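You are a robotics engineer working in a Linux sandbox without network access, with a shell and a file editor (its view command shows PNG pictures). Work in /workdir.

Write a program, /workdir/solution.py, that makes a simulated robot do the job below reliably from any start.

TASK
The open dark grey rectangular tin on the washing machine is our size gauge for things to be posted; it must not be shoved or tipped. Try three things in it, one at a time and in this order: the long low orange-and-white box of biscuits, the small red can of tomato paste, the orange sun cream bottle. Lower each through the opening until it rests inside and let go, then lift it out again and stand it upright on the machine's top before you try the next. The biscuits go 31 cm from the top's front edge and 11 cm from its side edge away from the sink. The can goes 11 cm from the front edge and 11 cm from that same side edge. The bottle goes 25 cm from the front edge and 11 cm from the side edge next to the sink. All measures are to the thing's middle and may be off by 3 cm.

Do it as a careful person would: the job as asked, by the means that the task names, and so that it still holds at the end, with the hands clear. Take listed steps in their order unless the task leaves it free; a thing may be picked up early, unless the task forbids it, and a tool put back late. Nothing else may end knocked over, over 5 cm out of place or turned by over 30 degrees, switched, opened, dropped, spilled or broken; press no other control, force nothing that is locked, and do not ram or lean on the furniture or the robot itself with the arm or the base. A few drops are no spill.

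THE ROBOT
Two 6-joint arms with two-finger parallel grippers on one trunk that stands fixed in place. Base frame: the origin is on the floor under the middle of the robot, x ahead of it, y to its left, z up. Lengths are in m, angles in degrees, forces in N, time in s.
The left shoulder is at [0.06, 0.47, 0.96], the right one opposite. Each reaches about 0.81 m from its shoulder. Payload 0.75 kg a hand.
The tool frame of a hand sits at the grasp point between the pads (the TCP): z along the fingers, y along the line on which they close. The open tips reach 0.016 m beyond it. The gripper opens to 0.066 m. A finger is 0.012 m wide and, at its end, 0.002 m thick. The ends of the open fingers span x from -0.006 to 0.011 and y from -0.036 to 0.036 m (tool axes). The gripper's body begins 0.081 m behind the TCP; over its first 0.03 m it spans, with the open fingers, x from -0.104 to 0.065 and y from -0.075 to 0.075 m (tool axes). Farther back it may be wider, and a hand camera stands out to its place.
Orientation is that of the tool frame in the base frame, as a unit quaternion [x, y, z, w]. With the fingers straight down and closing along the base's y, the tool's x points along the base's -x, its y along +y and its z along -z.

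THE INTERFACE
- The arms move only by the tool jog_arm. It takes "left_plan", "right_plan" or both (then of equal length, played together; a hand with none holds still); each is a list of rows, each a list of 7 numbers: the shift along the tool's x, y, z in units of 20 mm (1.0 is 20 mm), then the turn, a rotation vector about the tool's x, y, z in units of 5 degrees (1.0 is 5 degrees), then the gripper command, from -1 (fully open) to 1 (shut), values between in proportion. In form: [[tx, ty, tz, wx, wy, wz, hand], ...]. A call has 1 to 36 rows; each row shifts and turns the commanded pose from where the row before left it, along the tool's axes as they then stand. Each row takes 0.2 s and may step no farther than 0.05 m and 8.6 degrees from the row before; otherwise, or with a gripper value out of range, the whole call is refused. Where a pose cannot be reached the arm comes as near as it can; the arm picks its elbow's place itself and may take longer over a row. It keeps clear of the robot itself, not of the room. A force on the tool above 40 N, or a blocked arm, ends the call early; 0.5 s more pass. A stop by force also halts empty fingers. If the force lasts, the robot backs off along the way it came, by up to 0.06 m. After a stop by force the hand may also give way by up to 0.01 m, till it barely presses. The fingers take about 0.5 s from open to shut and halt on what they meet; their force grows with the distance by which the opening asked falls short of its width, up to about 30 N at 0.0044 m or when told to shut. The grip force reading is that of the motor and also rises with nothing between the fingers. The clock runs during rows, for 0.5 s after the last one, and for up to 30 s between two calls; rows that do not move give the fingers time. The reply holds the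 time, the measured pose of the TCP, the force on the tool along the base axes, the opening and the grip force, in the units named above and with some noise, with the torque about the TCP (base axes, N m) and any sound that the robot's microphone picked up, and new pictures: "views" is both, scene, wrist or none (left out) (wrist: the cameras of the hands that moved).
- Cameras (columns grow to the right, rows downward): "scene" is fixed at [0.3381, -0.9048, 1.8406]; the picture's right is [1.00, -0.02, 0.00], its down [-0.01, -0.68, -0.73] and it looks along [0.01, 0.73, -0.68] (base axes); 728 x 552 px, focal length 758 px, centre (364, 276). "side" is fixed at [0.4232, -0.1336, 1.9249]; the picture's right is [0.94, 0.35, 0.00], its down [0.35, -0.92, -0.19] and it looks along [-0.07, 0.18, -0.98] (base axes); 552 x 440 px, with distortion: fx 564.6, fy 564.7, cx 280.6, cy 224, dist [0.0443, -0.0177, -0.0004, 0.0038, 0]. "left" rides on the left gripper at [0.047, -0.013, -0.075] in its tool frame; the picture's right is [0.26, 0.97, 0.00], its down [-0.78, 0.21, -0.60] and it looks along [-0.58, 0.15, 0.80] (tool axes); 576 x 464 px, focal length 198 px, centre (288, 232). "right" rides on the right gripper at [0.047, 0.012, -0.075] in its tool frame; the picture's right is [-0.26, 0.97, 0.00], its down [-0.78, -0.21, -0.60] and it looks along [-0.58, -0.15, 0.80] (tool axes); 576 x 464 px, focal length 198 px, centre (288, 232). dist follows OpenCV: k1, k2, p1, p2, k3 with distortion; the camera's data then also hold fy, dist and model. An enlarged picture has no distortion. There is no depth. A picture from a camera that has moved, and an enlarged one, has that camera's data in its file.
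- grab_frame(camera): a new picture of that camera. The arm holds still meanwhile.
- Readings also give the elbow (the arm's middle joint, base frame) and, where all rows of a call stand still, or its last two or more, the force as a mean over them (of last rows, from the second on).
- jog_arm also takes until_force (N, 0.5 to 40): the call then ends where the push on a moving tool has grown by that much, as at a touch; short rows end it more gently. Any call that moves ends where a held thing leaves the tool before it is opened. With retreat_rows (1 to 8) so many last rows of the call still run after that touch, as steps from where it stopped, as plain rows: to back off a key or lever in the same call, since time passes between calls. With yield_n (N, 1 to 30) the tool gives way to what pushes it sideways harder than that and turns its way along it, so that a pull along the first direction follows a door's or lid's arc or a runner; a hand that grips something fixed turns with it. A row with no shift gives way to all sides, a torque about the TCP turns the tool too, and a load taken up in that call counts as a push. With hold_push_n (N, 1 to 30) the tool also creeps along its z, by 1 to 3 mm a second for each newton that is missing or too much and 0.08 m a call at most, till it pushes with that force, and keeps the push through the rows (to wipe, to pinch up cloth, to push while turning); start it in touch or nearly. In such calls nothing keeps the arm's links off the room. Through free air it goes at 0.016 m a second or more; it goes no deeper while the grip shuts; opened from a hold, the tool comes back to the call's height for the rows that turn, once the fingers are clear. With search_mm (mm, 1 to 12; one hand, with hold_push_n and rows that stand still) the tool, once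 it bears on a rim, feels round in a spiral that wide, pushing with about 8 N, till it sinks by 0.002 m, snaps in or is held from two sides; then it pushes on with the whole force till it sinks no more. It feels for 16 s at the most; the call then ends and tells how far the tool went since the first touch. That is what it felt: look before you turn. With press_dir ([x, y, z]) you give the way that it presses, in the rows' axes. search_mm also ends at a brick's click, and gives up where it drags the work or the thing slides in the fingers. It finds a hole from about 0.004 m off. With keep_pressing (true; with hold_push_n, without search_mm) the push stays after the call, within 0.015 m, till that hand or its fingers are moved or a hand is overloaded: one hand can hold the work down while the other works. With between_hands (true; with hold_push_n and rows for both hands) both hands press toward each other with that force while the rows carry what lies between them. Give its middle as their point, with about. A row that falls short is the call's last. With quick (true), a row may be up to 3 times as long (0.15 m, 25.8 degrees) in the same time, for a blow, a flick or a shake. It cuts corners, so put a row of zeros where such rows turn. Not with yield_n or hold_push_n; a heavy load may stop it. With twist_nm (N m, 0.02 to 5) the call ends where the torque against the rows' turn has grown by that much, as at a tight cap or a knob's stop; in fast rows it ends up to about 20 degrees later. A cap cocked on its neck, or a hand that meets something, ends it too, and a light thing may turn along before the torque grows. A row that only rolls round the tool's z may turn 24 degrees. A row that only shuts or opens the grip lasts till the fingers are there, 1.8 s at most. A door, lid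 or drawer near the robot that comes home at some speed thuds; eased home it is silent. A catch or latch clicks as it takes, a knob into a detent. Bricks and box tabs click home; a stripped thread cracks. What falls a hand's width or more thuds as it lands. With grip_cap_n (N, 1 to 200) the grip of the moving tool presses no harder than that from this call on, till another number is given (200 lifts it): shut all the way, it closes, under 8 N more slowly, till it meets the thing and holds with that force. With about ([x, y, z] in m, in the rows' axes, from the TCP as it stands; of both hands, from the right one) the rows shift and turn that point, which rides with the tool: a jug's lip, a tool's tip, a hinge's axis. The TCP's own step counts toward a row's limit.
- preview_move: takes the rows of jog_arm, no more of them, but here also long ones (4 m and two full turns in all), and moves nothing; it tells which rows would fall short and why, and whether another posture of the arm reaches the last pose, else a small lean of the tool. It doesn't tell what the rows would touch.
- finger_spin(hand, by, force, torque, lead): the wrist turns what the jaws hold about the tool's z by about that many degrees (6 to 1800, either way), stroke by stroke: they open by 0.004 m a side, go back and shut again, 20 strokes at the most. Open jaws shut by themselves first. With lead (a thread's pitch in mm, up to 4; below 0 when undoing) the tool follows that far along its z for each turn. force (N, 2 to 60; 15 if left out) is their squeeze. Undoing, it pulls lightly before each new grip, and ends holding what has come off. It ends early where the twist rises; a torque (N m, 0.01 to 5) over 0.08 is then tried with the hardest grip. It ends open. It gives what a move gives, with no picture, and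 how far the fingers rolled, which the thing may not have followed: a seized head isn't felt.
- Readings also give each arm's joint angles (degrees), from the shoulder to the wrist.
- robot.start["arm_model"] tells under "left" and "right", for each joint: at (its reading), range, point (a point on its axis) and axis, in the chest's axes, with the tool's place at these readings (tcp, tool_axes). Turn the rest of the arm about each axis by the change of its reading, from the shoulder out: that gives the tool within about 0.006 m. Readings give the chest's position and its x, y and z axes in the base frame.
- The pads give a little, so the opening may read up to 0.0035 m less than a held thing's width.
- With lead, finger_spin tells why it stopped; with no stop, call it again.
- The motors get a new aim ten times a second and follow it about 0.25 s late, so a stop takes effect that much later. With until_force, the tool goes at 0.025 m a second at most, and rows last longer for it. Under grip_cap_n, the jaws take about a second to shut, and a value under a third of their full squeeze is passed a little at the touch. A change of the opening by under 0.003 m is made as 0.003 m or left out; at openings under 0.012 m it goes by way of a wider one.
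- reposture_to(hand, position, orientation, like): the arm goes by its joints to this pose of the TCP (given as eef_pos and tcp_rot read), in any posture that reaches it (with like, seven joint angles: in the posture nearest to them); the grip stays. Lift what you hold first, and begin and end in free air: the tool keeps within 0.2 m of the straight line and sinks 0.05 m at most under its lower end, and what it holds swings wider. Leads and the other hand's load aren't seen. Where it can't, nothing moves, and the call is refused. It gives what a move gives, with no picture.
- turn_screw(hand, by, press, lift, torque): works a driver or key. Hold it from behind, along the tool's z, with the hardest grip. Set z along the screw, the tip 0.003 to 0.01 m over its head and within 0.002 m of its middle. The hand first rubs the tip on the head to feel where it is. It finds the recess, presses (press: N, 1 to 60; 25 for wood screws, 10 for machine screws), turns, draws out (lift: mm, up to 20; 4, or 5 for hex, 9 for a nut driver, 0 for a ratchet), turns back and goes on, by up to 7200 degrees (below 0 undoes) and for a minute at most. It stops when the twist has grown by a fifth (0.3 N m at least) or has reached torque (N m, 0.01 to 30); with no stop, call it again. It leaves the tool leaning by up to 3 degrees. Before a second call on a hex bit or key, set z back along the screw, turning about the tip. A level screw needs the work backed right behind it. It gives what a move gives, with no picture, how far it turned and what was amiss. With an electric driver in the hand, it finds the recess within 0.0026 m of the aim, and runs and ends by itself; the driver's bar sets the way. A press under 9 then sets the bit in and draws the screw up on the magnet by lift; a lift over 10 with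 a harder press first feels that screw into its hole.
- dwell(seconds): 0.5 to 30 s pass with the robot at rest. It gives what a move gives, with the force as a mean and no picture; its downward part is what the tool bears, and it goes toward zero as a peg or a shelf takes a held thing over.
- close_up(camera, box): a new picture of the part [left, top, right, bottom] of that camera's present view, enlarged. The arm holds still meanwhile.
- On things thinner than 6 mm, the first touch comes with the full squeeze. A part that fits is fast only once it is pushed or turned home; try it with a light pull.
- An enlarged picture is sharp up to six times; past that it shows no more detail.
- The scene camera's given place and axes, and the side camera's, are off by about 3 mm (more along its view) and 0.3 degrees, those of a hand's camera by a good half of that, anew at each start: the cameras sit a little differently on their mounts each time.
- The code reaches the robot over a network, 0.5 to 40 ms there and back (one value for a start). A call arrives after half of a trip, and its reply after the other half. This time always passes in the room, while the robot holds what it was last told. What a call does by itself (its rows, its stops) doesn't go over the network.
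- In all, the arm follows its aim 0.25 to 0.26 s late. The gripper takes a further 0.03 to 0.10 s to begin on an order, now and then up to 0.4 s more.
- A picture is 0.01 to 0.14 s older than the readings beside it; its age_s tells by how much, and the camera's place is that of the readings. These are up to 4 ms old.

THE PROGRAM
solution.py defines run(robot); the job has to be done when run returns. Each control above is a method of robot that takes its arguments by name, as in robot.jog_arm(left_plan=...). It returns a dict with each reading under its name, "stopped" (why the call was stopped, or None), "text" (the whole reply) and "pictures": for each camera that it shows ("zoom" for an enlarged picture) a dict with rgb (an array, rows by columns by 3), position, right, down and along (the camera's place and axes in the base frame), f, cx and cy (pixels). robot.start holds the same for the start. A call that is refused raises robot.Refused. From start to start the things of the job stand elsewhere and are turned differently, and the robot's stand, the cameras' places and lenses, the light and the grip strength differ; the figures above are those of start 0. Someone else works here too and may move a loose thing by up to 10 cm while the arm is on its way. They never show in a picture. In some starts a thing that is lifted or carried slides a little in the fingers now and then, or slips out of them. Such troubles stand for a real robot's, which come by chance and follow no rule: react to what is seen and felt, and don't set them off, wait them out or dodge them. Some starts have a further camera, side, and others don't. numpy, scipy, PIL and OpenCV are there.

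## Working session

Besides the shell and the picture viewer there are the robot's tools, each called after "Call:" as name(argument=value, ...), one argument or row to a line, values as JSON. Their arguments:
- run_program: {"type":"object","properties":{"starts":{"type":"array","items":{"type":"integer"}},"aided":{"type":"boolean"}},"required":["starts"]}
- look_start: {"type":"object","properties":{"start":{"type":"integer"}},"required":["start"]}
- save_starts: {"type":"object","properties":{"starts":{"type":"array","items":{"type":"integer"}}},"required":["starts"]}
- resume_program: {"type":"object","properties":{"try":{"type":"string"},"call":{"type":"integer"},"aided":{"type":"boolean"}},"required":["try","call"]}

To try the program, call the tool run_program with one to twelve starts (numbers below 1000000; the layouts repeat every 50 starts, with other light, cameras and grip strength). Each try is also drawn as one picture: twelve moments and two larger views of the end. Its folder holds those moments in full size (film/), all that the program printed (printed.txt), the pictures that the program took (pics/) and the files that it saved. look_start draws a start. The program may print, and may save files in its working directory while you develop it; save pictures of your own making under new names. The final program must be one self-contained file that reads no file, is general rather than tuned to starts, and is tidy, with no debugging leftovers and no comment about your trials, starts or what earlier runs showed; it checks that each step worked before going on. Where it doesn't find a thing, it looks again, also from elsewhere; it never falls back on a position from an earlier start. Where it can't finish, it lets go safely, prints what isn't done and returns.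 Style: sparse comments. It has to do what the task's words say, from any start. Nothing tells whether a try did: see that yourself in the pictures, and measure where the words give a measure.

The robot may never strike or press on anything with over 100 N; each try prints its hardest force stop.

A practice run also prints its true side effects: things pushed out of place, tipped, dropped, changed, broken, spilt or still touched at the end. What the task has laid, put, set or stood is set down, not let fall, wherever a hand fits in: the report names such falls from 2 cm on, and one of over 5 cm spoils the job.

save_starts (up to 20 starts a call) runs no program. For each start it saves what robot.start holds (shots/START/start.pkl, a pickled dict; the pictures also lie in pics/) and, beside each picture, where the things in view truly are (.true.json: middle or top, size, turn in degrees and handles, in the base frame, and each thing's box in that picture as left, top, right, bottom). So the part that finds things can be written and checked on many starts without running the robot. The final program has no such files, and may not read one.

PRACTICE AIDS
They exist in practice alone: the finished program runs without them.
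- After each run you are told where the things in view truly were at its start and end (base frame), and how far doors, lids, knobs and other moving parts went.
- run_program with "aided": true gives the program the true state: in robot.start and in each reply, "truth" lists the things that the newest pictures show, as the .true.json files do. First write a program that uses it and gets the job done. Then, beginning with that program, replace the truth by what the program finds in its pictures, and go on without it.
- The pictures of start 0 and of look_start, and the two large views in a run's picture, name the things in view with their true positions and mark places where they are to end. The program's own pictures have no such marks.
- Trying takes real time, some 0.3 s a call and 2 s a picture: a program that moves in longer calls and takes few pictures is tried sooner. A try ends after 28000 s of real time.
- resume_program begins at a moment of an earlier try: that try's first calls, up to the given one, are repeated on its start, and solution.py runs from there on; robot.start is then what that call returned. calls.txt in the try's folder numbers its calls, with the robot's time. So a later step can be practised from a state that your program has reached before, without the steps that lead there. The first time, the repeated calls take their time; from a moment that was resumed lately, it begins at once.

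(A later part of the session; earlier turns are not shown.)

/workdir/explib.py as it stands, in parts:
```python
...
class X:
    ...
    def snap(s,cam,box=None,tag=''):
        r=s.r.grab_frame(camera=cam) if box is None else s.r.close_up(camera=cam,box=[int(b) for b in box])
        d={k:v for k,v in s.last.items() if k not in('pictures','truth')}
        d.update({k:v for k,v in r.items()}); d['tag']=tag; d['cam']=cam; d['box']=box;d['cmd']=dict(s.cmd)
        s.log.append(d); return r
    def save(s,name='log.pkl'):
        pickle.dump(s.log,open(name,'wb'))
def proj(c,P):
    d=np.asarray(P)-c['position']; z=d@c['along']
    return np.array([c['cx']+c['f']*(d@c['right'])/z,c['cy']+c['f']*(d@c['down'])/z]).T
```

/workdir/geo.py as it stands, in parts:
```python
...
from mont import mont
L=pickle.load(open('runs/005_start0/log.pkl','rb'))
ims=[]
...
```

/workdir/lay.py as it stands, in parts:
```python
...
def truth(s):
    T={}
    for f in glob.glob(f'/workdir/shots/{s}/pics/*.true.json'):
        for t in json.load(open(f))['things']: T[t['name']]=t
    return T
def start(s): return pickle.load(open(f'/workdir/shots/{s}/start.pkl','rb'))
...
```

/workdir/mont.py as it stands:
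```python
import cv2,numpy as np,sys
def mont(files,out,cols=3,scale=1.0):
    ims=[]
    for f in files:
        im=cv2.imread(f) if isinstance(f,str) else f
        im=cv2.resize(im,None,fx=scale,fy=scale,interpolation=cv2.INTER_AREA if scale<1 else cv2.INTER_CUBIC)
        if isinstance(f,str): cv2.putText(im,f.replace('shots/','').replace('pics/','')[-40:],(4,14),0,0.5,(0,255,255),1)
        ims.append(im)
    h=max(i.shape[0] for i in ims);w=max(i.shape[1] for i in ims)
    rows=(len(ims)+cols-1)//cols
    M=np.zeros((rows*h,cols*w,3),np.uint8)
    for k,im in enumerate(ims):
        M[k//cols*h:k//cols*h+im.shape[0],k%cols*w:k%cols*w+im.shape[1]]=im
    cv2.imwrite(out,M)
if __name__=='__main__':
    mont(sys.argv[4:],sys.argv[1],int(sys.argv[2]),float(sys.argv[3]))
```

View /workdir/v/a.png

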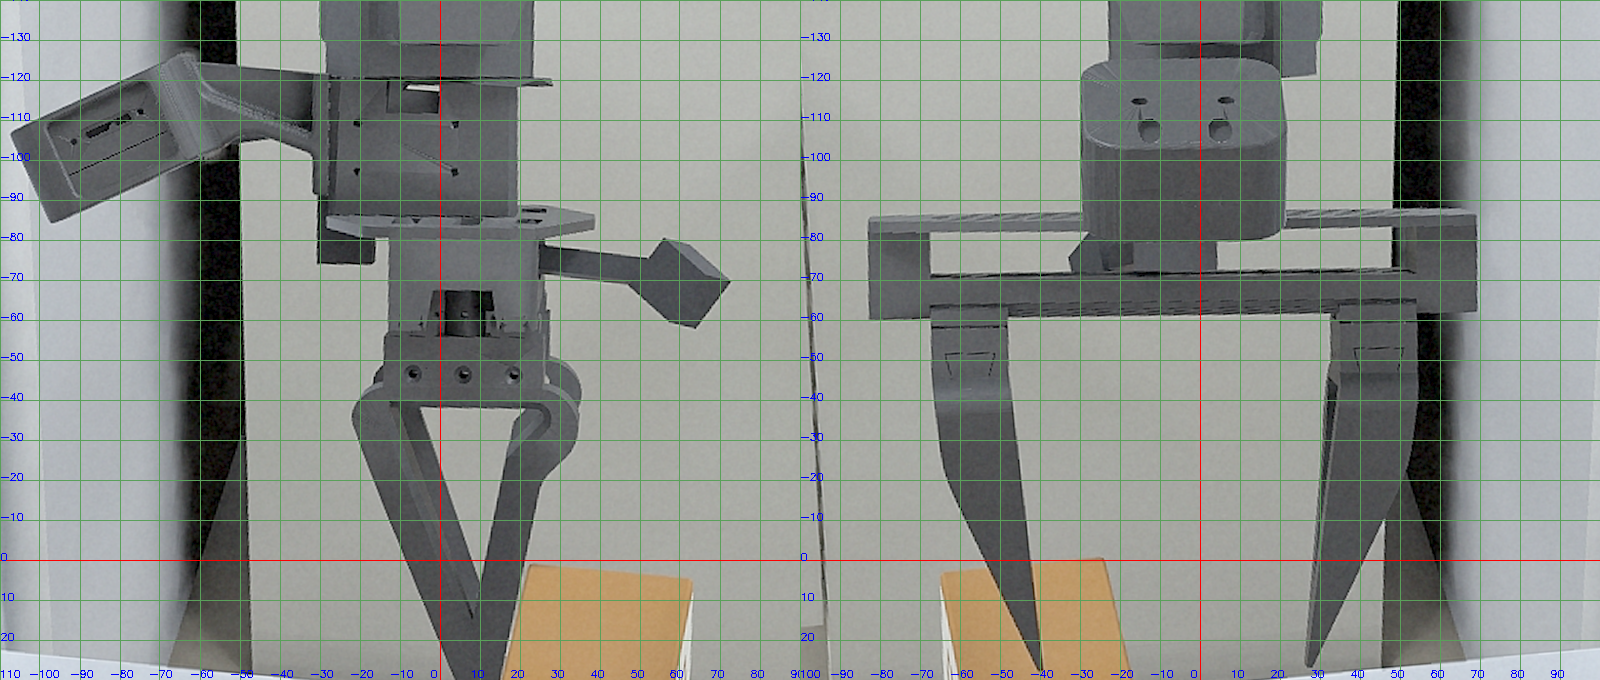

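View /workdir/v/b.png

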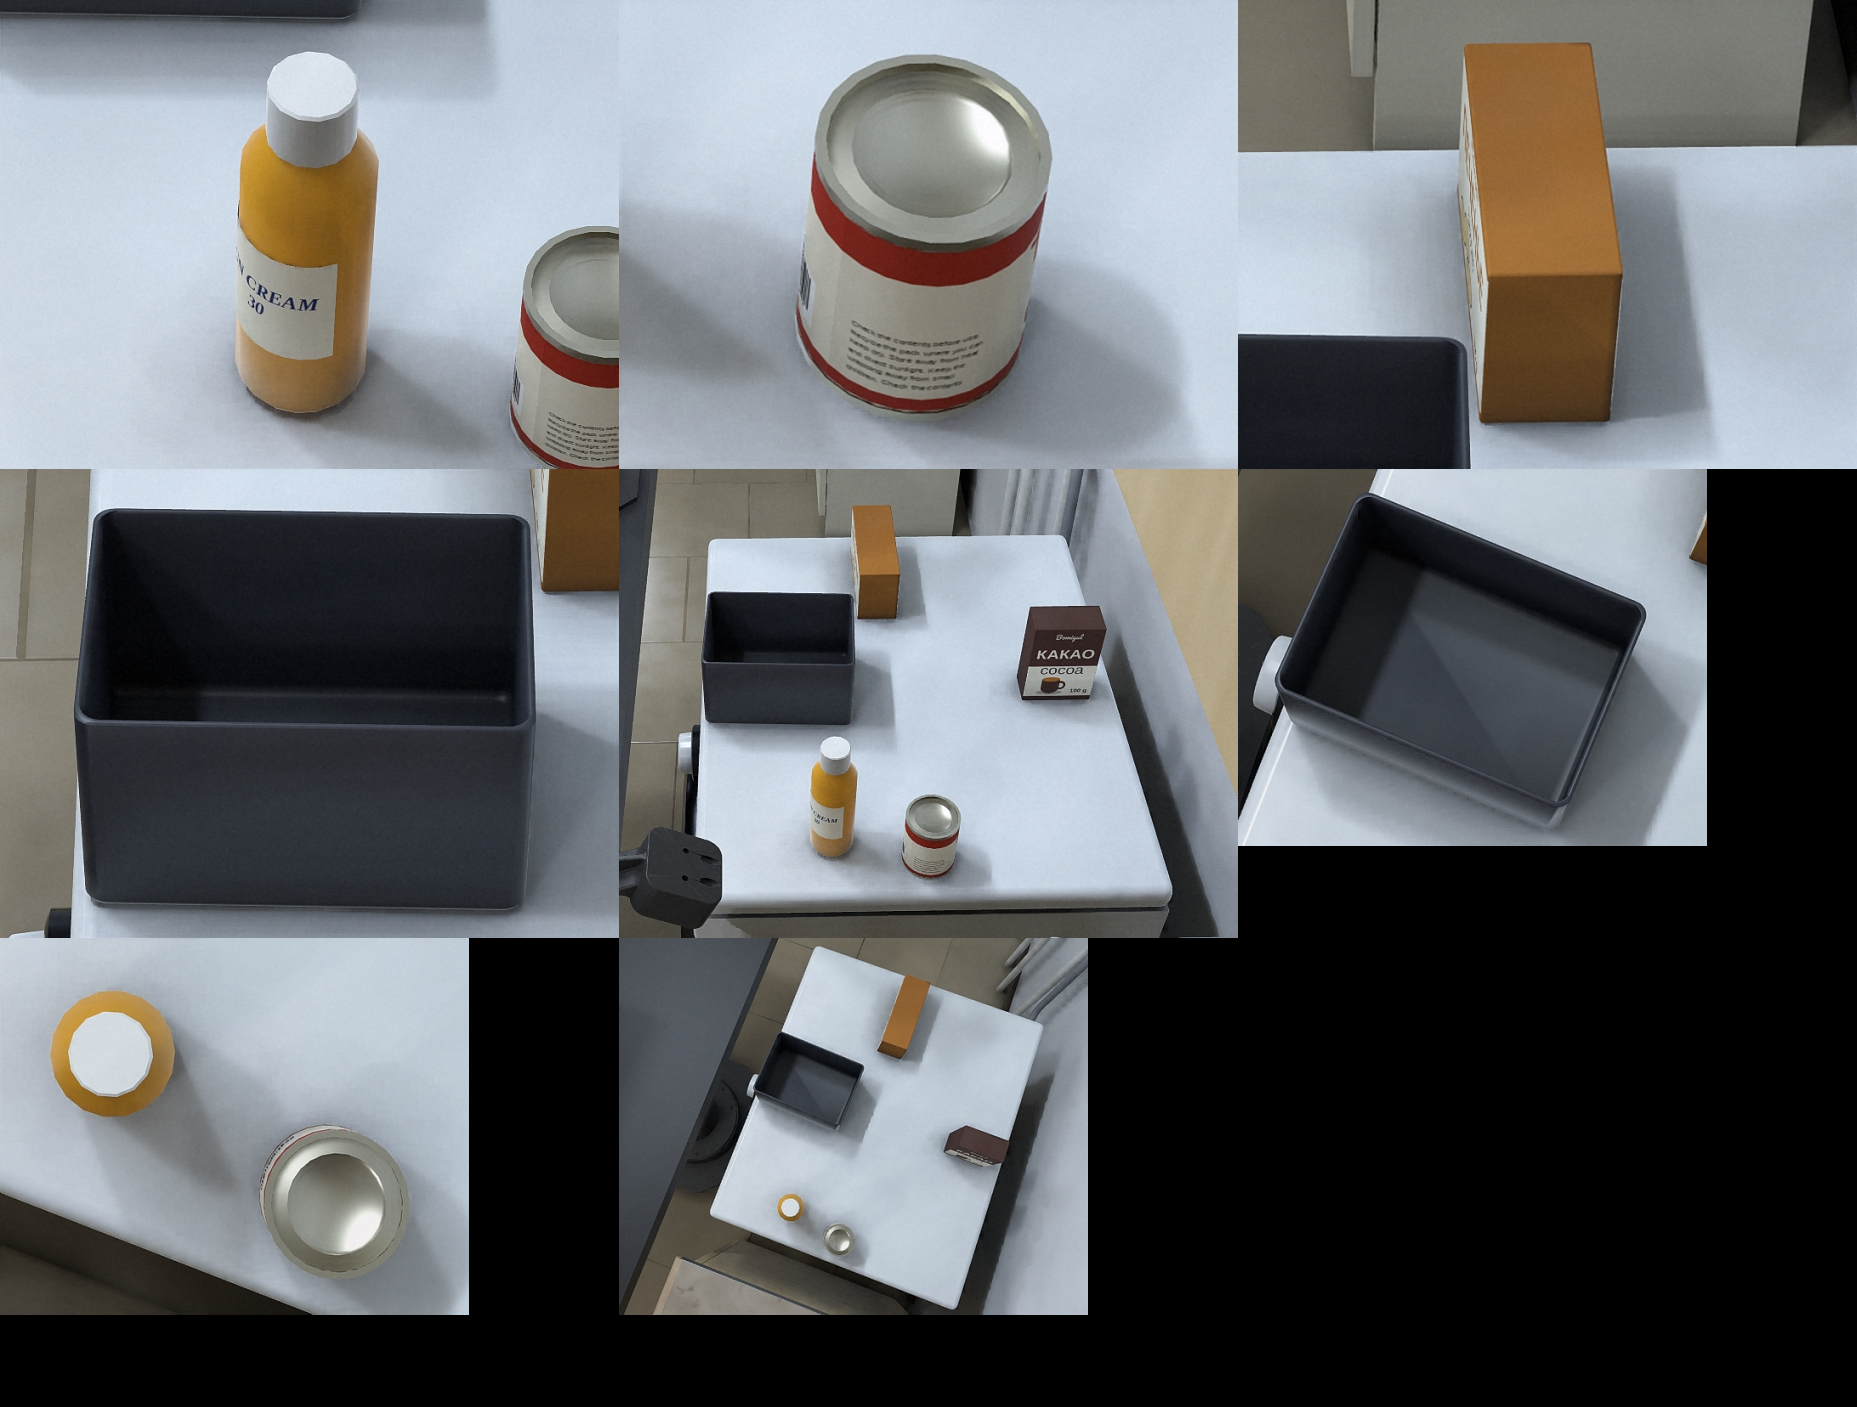

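```bash
cd /workdir; cat > geo2.py <<'E'
import pickle,cv2,numpy as np
from explib import *
from mont import mont
L=pickle.load(open('runs/005_start0/log.pkl','rb'))
ims=[]
def rect(c,o,ax,az,a,z,s):
    A,Z=np.meshgrid(np.arange(a[0],a[1],1/s)/1000,np.arange(z[1],z[0],-1/s)/1000)
    P=o+A[...,None]*ax+Z[...,None]*az
    uv=proj(c,P.reshape(-1,3)).reshape(*A.shape,2).astype(np.float32)-.5
    im=cv2.remap(c['rgb'][...,::-1].copy(),uv[...,0],uv[...,1],cv2.INTER_CUBIC)
    for t in range(a[0],a[1],10):
        i=int((t-a[0])*s); cv2.line(im,(i,0),(i,im.shape[0]),(90,160,90),1); cv2.putText(im,str(t),(i-10,im.shape[0]-3),0,.35,(255,0,0))
    for t in range(z[0],z[1],10):
        i=int((z[1]-t)*s); cv2.line(im,(0,i),(im.shape[1],i),(90,160,90),1); cv2.putText(im,str(t),(0,i),0,.35,(255,0,0))
    return im
for d in L:
    if d['cam']=='scene' and d['tag'] in('bottle','can'):
        c=d['pictures']['zoom']; o=np.array([.406,-.148,.82] if d['tag']=='bottle' else [.505,-.171,.82])
        v=o-c['position'];v[2]=0;v/=np.linalg.norm(v)
        ims.append(rect(c,o,np.array([v[1],-v[0],0]),np.array([0,0,1]),(-40,40),(-50,190),4))
ims+= [cv2.resize(d['pictures']['left']['rgb'][...,::-1],None,fx=1,fy=1) for d in L if d['tag']=='w'][:0]
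mont(ims,'v/a.png',2,1)
mont([d['pictures']['left']['rgb'][...,::-1].copy() for d in L if d['tag']=='w'],'v/b.png',4,.8)
E
python3 geo2.py
```

```text
(no output)
```

View /workdir/v/a.png

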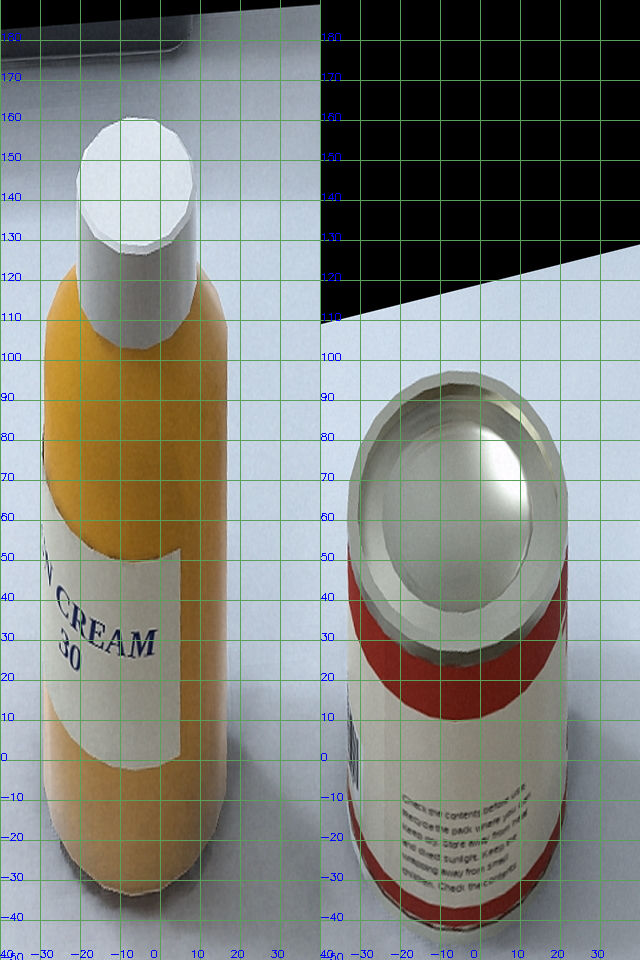

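View /workdir/v/b.png

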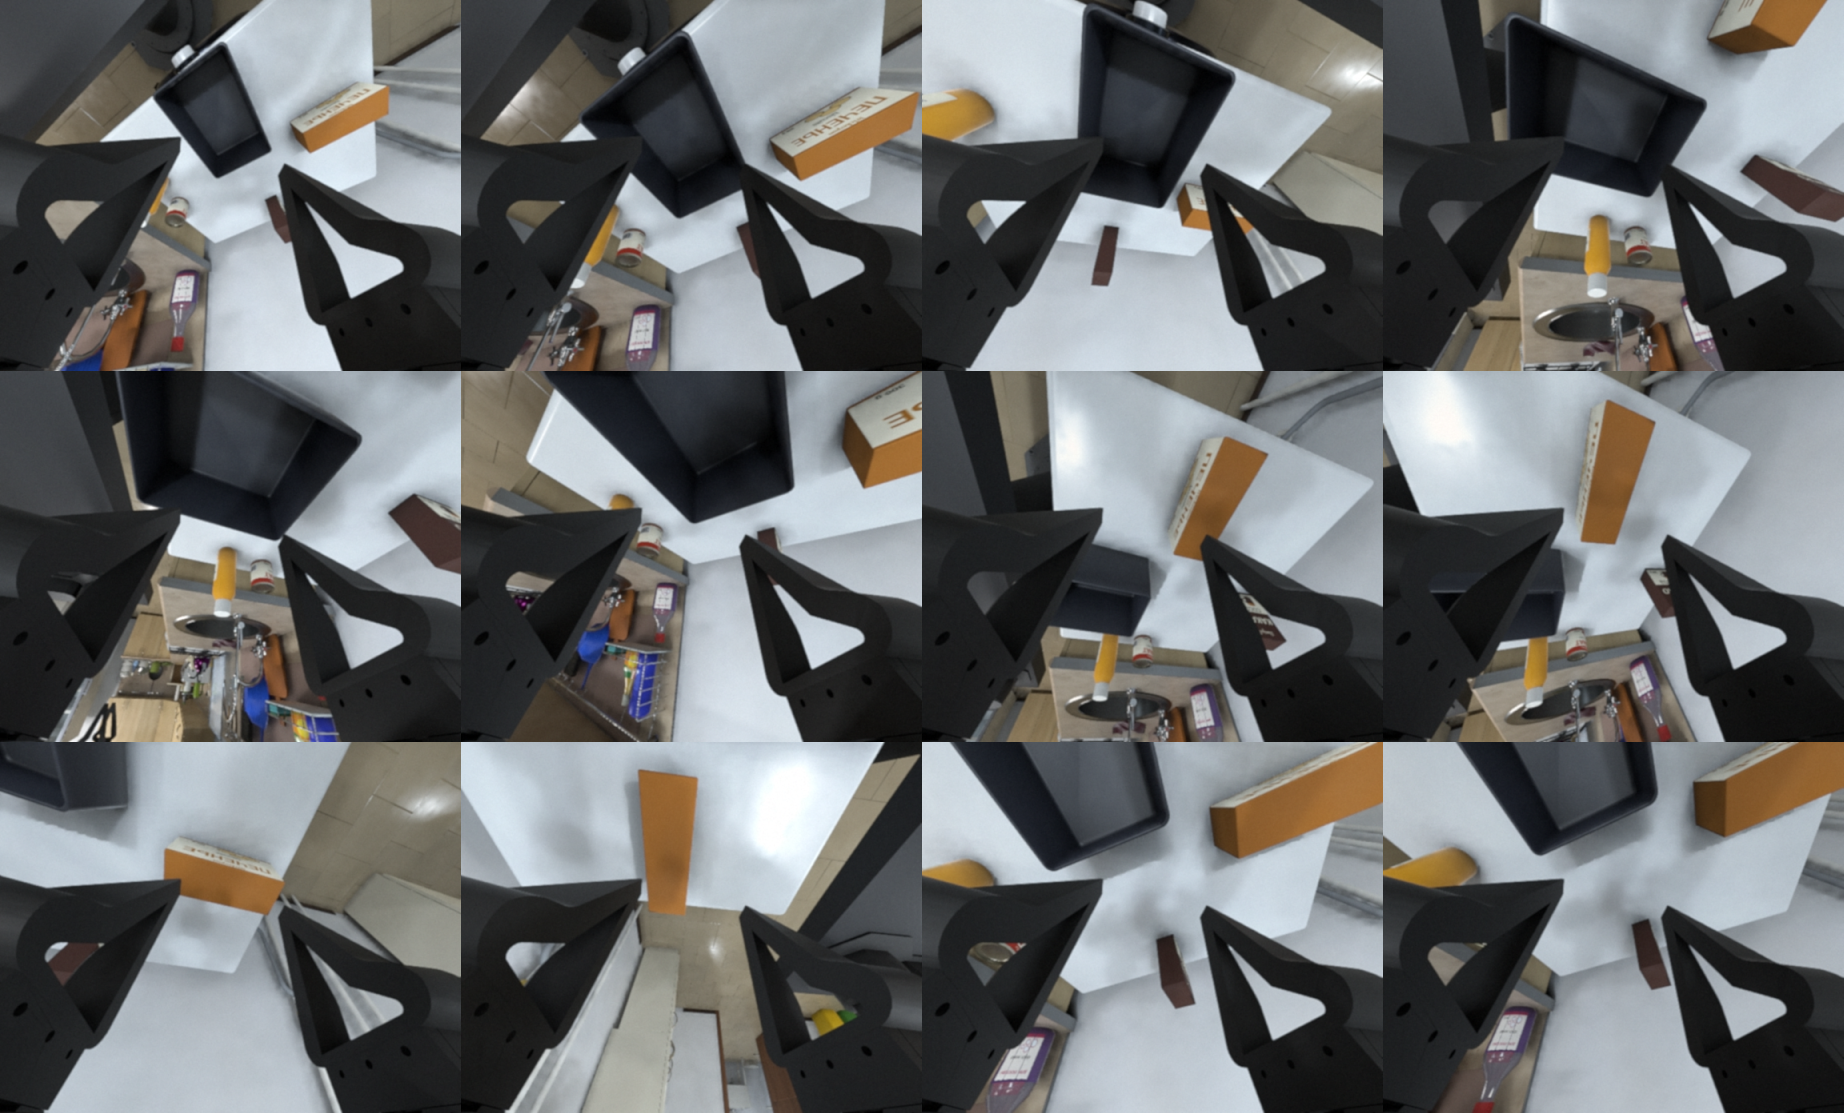

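```bash
cd /workdir; cat > geo3.py <<'E'
import cv2,numpy as np,lay
from explib import *
from mont import mont
X_,Y_=np.meshgrid(np.arange(.2,.86,.001),np.arange(-.30,.44,.001),indexing='ij')
acc=[];fing={'left':[],'right':[]}
for s in range(40):
    d=lay.start(s);T=lay.truth(s);o=np.round((np.array(T['washer top']['top'])-[.504,.074,.82])/.05)*.05
    c=d['pictures']['side']
    K=np.array([[c['f'],0,c['cx']-.5],[0,c.get('fy',c['f']),c['cy']-.5],[0,0,1]]);K2=K.copy();K2[1,1]=c['f']
    im=cv2.undistort(c['rgb'],K,np.array(c.get('dist',np.zeros(5))),None,K2)
    uv=proj(c,np.stack([X_,Y_,X_*0+.82],-1).reshape(-1,3)+o).reshape(*X_.shape,2).astype(np.float32)-.5
    acc.append(cv2.remap(im,uv[...,0],uv[...,1],cv2.INTER_LINEAR))
    for h in fing:
        c=d['pictures'][h];p=np.array(d[h+'_eef_pos']);R=Rot.from_quat(d[h+'_tcp_rot']).as_matrix()
        if s<6: print(s,h,R.T@(c['position']-p),R.T@c['along'],R.T@c['right'],c['f'],c['rgb'].shape,'dist' in c)
        fing[h].append(c['rgb'])
    if c['f']!=197.6: print('f',s,c['f'])
M=np.median(acc,0).astype(np.uint8);g=M.mean(2)
for nm,prof,co in (('x',g[:,450:600].mean(1),X_[:,0]),('y',g[330:480].mean(0),Y_[0])):
    dd=np.gradient(prof); print(nm,[(round(co[i],3),round(dd[i],1)) for i in range(1,len(dd)-1) if abs(dd[i])>2.5 and abs(dd[i])>=abs(dd[i-1]) and abs(dd[i])>=abs(dd[i+1])])
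F=[np.median(fing[h],0).astype(np.uint8)[...,::-1].copy() for h in fing]
np.save('fingmed.npy',F)
mont([M[::-1,::-1,::-1].copy()]+[(255*(f/255.)**.6).astype(np.uint8) for f in F],'v/a.png',3,.9)
E
python3 geo3.py
```

```text
0 left [ 0.047  -0.0115 -0.0753] [-0.5768  0.1544  0.8021] [ 0.2567  0.9665 -0.0016] 197.6 (464, 576, 3) False
0 right [ 0.0464  0.0124 -0.0757] [-0.5766 -0.1524  0.8027] [-0.256   0.9667 -0.0003] 197.6 (464, 576, 3) False
1 left [ 0.0478 -0.0128 -0.0753] [-0.5754  0.1547  0.8031] [ 0.2575  0.9662 -0.0014] 197.6 (464, 576, 3) False
1 right [ 0.0471  0.013  -0.0759] [-0.5745 -0.1522  0.8042] [-0.2549  0.967   0.0008] 197.6 (464, 576, 3) False
2 left [ 0.0462 -0.0124 -0.0756] [-0.5763  0.1533  0.8026] [ 0.2568  0.9665 -0.0003] 197.6 (464, 576, 3) False
2 right [ 0.0466  0.0118 -0.0757] [-0.5768 -0.1524  0.8026] [-0.2548  0.967   0.0006] 197.6 (464, 576, 3) False
3 left [ 0.0481 -0.0118 -0.0752] [-0.5765  0.1543  0.8024] [ 0.2551  0.967  -0.0025] 197.6 (464, 576, 3) False
3 right [ 0.0466  0.013  -0.076 ] [-0.5755 -0.1517  0.8035] [-0.257   0.9664 -0.0015] 197.6 (464, 576, 3) False
4 left [ 0.0463 -0.0121 -0.0755] [-0.5761  0.1525  0.8031] [ 0.2542  0.9671 -0.0012] 197.6 (464, 576, 3) False
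4 right [ 0.0467  0.0116 -0.0759] [-0.5775 -0.1533  0.8018] [-0.2584  0.966  -0.0015] 197.6 (464, 576, 3) False
5 left [ 0.0468 -0.0138 -0.0753] [-0.5755  0.1529  0.8034] [ 0.2564  0.9665 -0.0002] 197.6 (464, 576, 3) False
5 right [ 0.0478  0.0125 -0.0757] [-0.5763 -0.1538  0.8026] [-0.256   0.9667  0.0014] 197.6 (464, 576, 3) False
x [(np.float64(0.265), np.float64(31.8)), (np.float64(0.498), np.float64(2.7)), (np.float64(0.752), np.float64(-25.9)), (np.float64(0.812), np.float64(8.0)), (np.float64(0.818), np.float64(2.9))]
y [(np.float64(-0.282), np.float64(4.4)), (np.float64(-0.215), np.float64(21.5)), (np.float64(0.076), np.float64(3.1)), (np.float64(0.365), np.float64(-20.0))]
```

View /workdir/v/a.png

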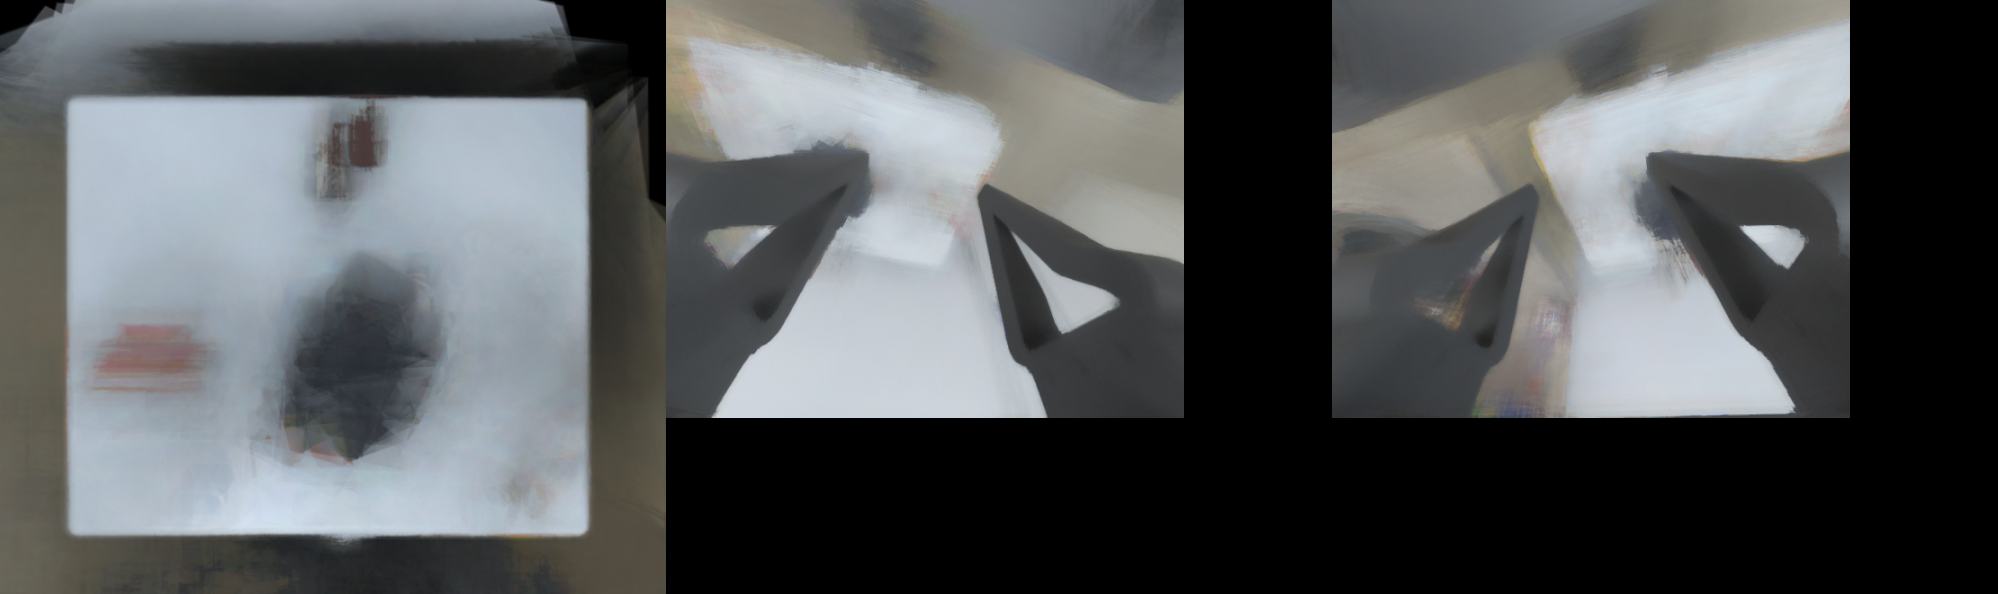

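```bash
mkdir -p /workdir/src; cd /workdir; cat > fingfit.py <<'E'
import numpy as np,cv2,lay
from explib import *
from scipy.optimize import least_squares
from scipy.ndimage import map_coordinates
F=np.load('fingmed.npy')
cams={}
for h in('left','right'):
    a=[]
    for s in range(40):
        d=lay.start(s);c=d['pictures'][h];p=np.array(d[h+'_eef_pos']);R=Rot.from_quat(d[h+'_tcp_rot']).as_matrix()
        a.append([R.T@(c['position']-p),R.T@c['right'],R.T@c['down'],R.T@c['along']])
    m=np.mean(a,0); print(h,m,np.std(a,0)[0]); cams[h]=dict(position=m[0],right=m[1],down=m[2],along=m[3],f=197.6,cx=288,cy=232)
sec=[(16,-3.5,8.5,0,2),(-11,-14,13,3.5,14.5),(-32,-22,18,6.5,24.5),(-40,-25,26,7.5,26.5),(-48,-28,28,8,27.5),(-56,-22,24,8,27.5),(-72,-20,20,8,27.5)]
lines={'a':np.array([[-5,33.4,12],[-26,40.5,-42.]]),'b':np.array([[9,36.8,12],[17,55,-27.]])}
def pts(L,sg,n=25):
    return (L[0]+np.linspace(0,1,n)[:,None]*(L[1]-L[0]))*[1,sg,1]/1000
ims=[cv2.resize((255*(f/255.)**.6).astype(np.uint8),None,fx=1.6,fy=1.6) for f in F]
for nm,L in lines.items():
    L0=L.copy()
    for it,rr in enumerate((14,5,3)):
        obs=[]
        for k,h in enumerate(cams):
            g=cv2.GaussianBlur(F[k].astype(float).mean(2),(0,0),.7)
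            for sg in(1,-1):
                uv=proj(cams[h],pts(L,sg));t=uv[-1]-uv[0];n=np.array([t[1],-t[0]])/np.hypot(*t)
                dd=np.arange(-rr,rr,.1);P=uv[:,None]+dd[:,None]*n-.5
                pr=np.abs(np.gradient(map_coordinates(g,[P[...,1],P[...,0]],order=3),axis=1))
                obs.append((h,sg,uv+dd[pr.argmax(1)][:,None]*n,pr.max(1)))
        def res(v):
            M=L0.copy();M[:,:2]+=v.reshape(2,2);r=[]
            for h,sg,o,w in obs:
                e=proj(cams[h],pts(M,sg,2));t=e[1]-e[0];n=np.array([t[1],-t[0]])/np.hypot(*t)
                r.append((o-e[0])@n*(w>.8))
            return np.r_[np.concatenate(r),v/3]
        s=least_squares(res,np.zeros(4),loss='soft_l1',f_scale=.5);L=L0.copy();L[:,:2]+=s.x.reshape(2,2)
    print(nm,L,np.round(np.median(s.fun[:-4].reshape(4,-1),1),2),np.median(np.abs(s.fun)))
    for k,h in enumerate(cams):
        for sg in(1,-1):
            for u in proj(cams[h],pts(L,sg)): cv2.circle(ims[k],tuple((u*1.6).astype(int)),1,(0,0,255),-1)
for k,h in enumerate(cams):
    for sg in(1,-1):
        for a,b in zip(sec,sec[1:]):
            P=np.array([[x,sg*(33+y),s[0]] for s in(a,b) for x in s[1:3] for y in s[3:5]])/1000
            cv2.polylines(ims[k],[cv2.convexHull((proj(cams[h],P)*1.6).astype(np.int32))],True,(0,200,0))
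cv2.imwrite('v/a.png',np.hstack(ims))
E
python3 fingfit.py
```

```text
left [[ 0.0473 -0.0126 -0.0753]
 [ 0.2562  0.9666 -0.0007]
 [-0.7759  0.2052 -0.5966]
 [-0.5766  0.1533  0.8025]] [0.0008 0.0007 0.0002]
right [[ 0.0471  0.0127 -0.0757]
 [-0.2562  0.9666 -0.    ]
 [-0.7756 -0.2056 -0.5968]
 [-0.5769 -0.1529  0.8024]] [0.0005 0.0005 0.0002]
a [[ 25.2058  14.5991  12.    ]
 [-22.4436  38.9354 -42.    ]] [0.24 0.   0.   0.08] 0.06048684794995098
b [[  7.3508  45.2069  12.    ]
 [ 17.3236  53.3429 -27.    ]] [ 0.44  0.   -0.56  0.5 ] 0.5433305588219504
```

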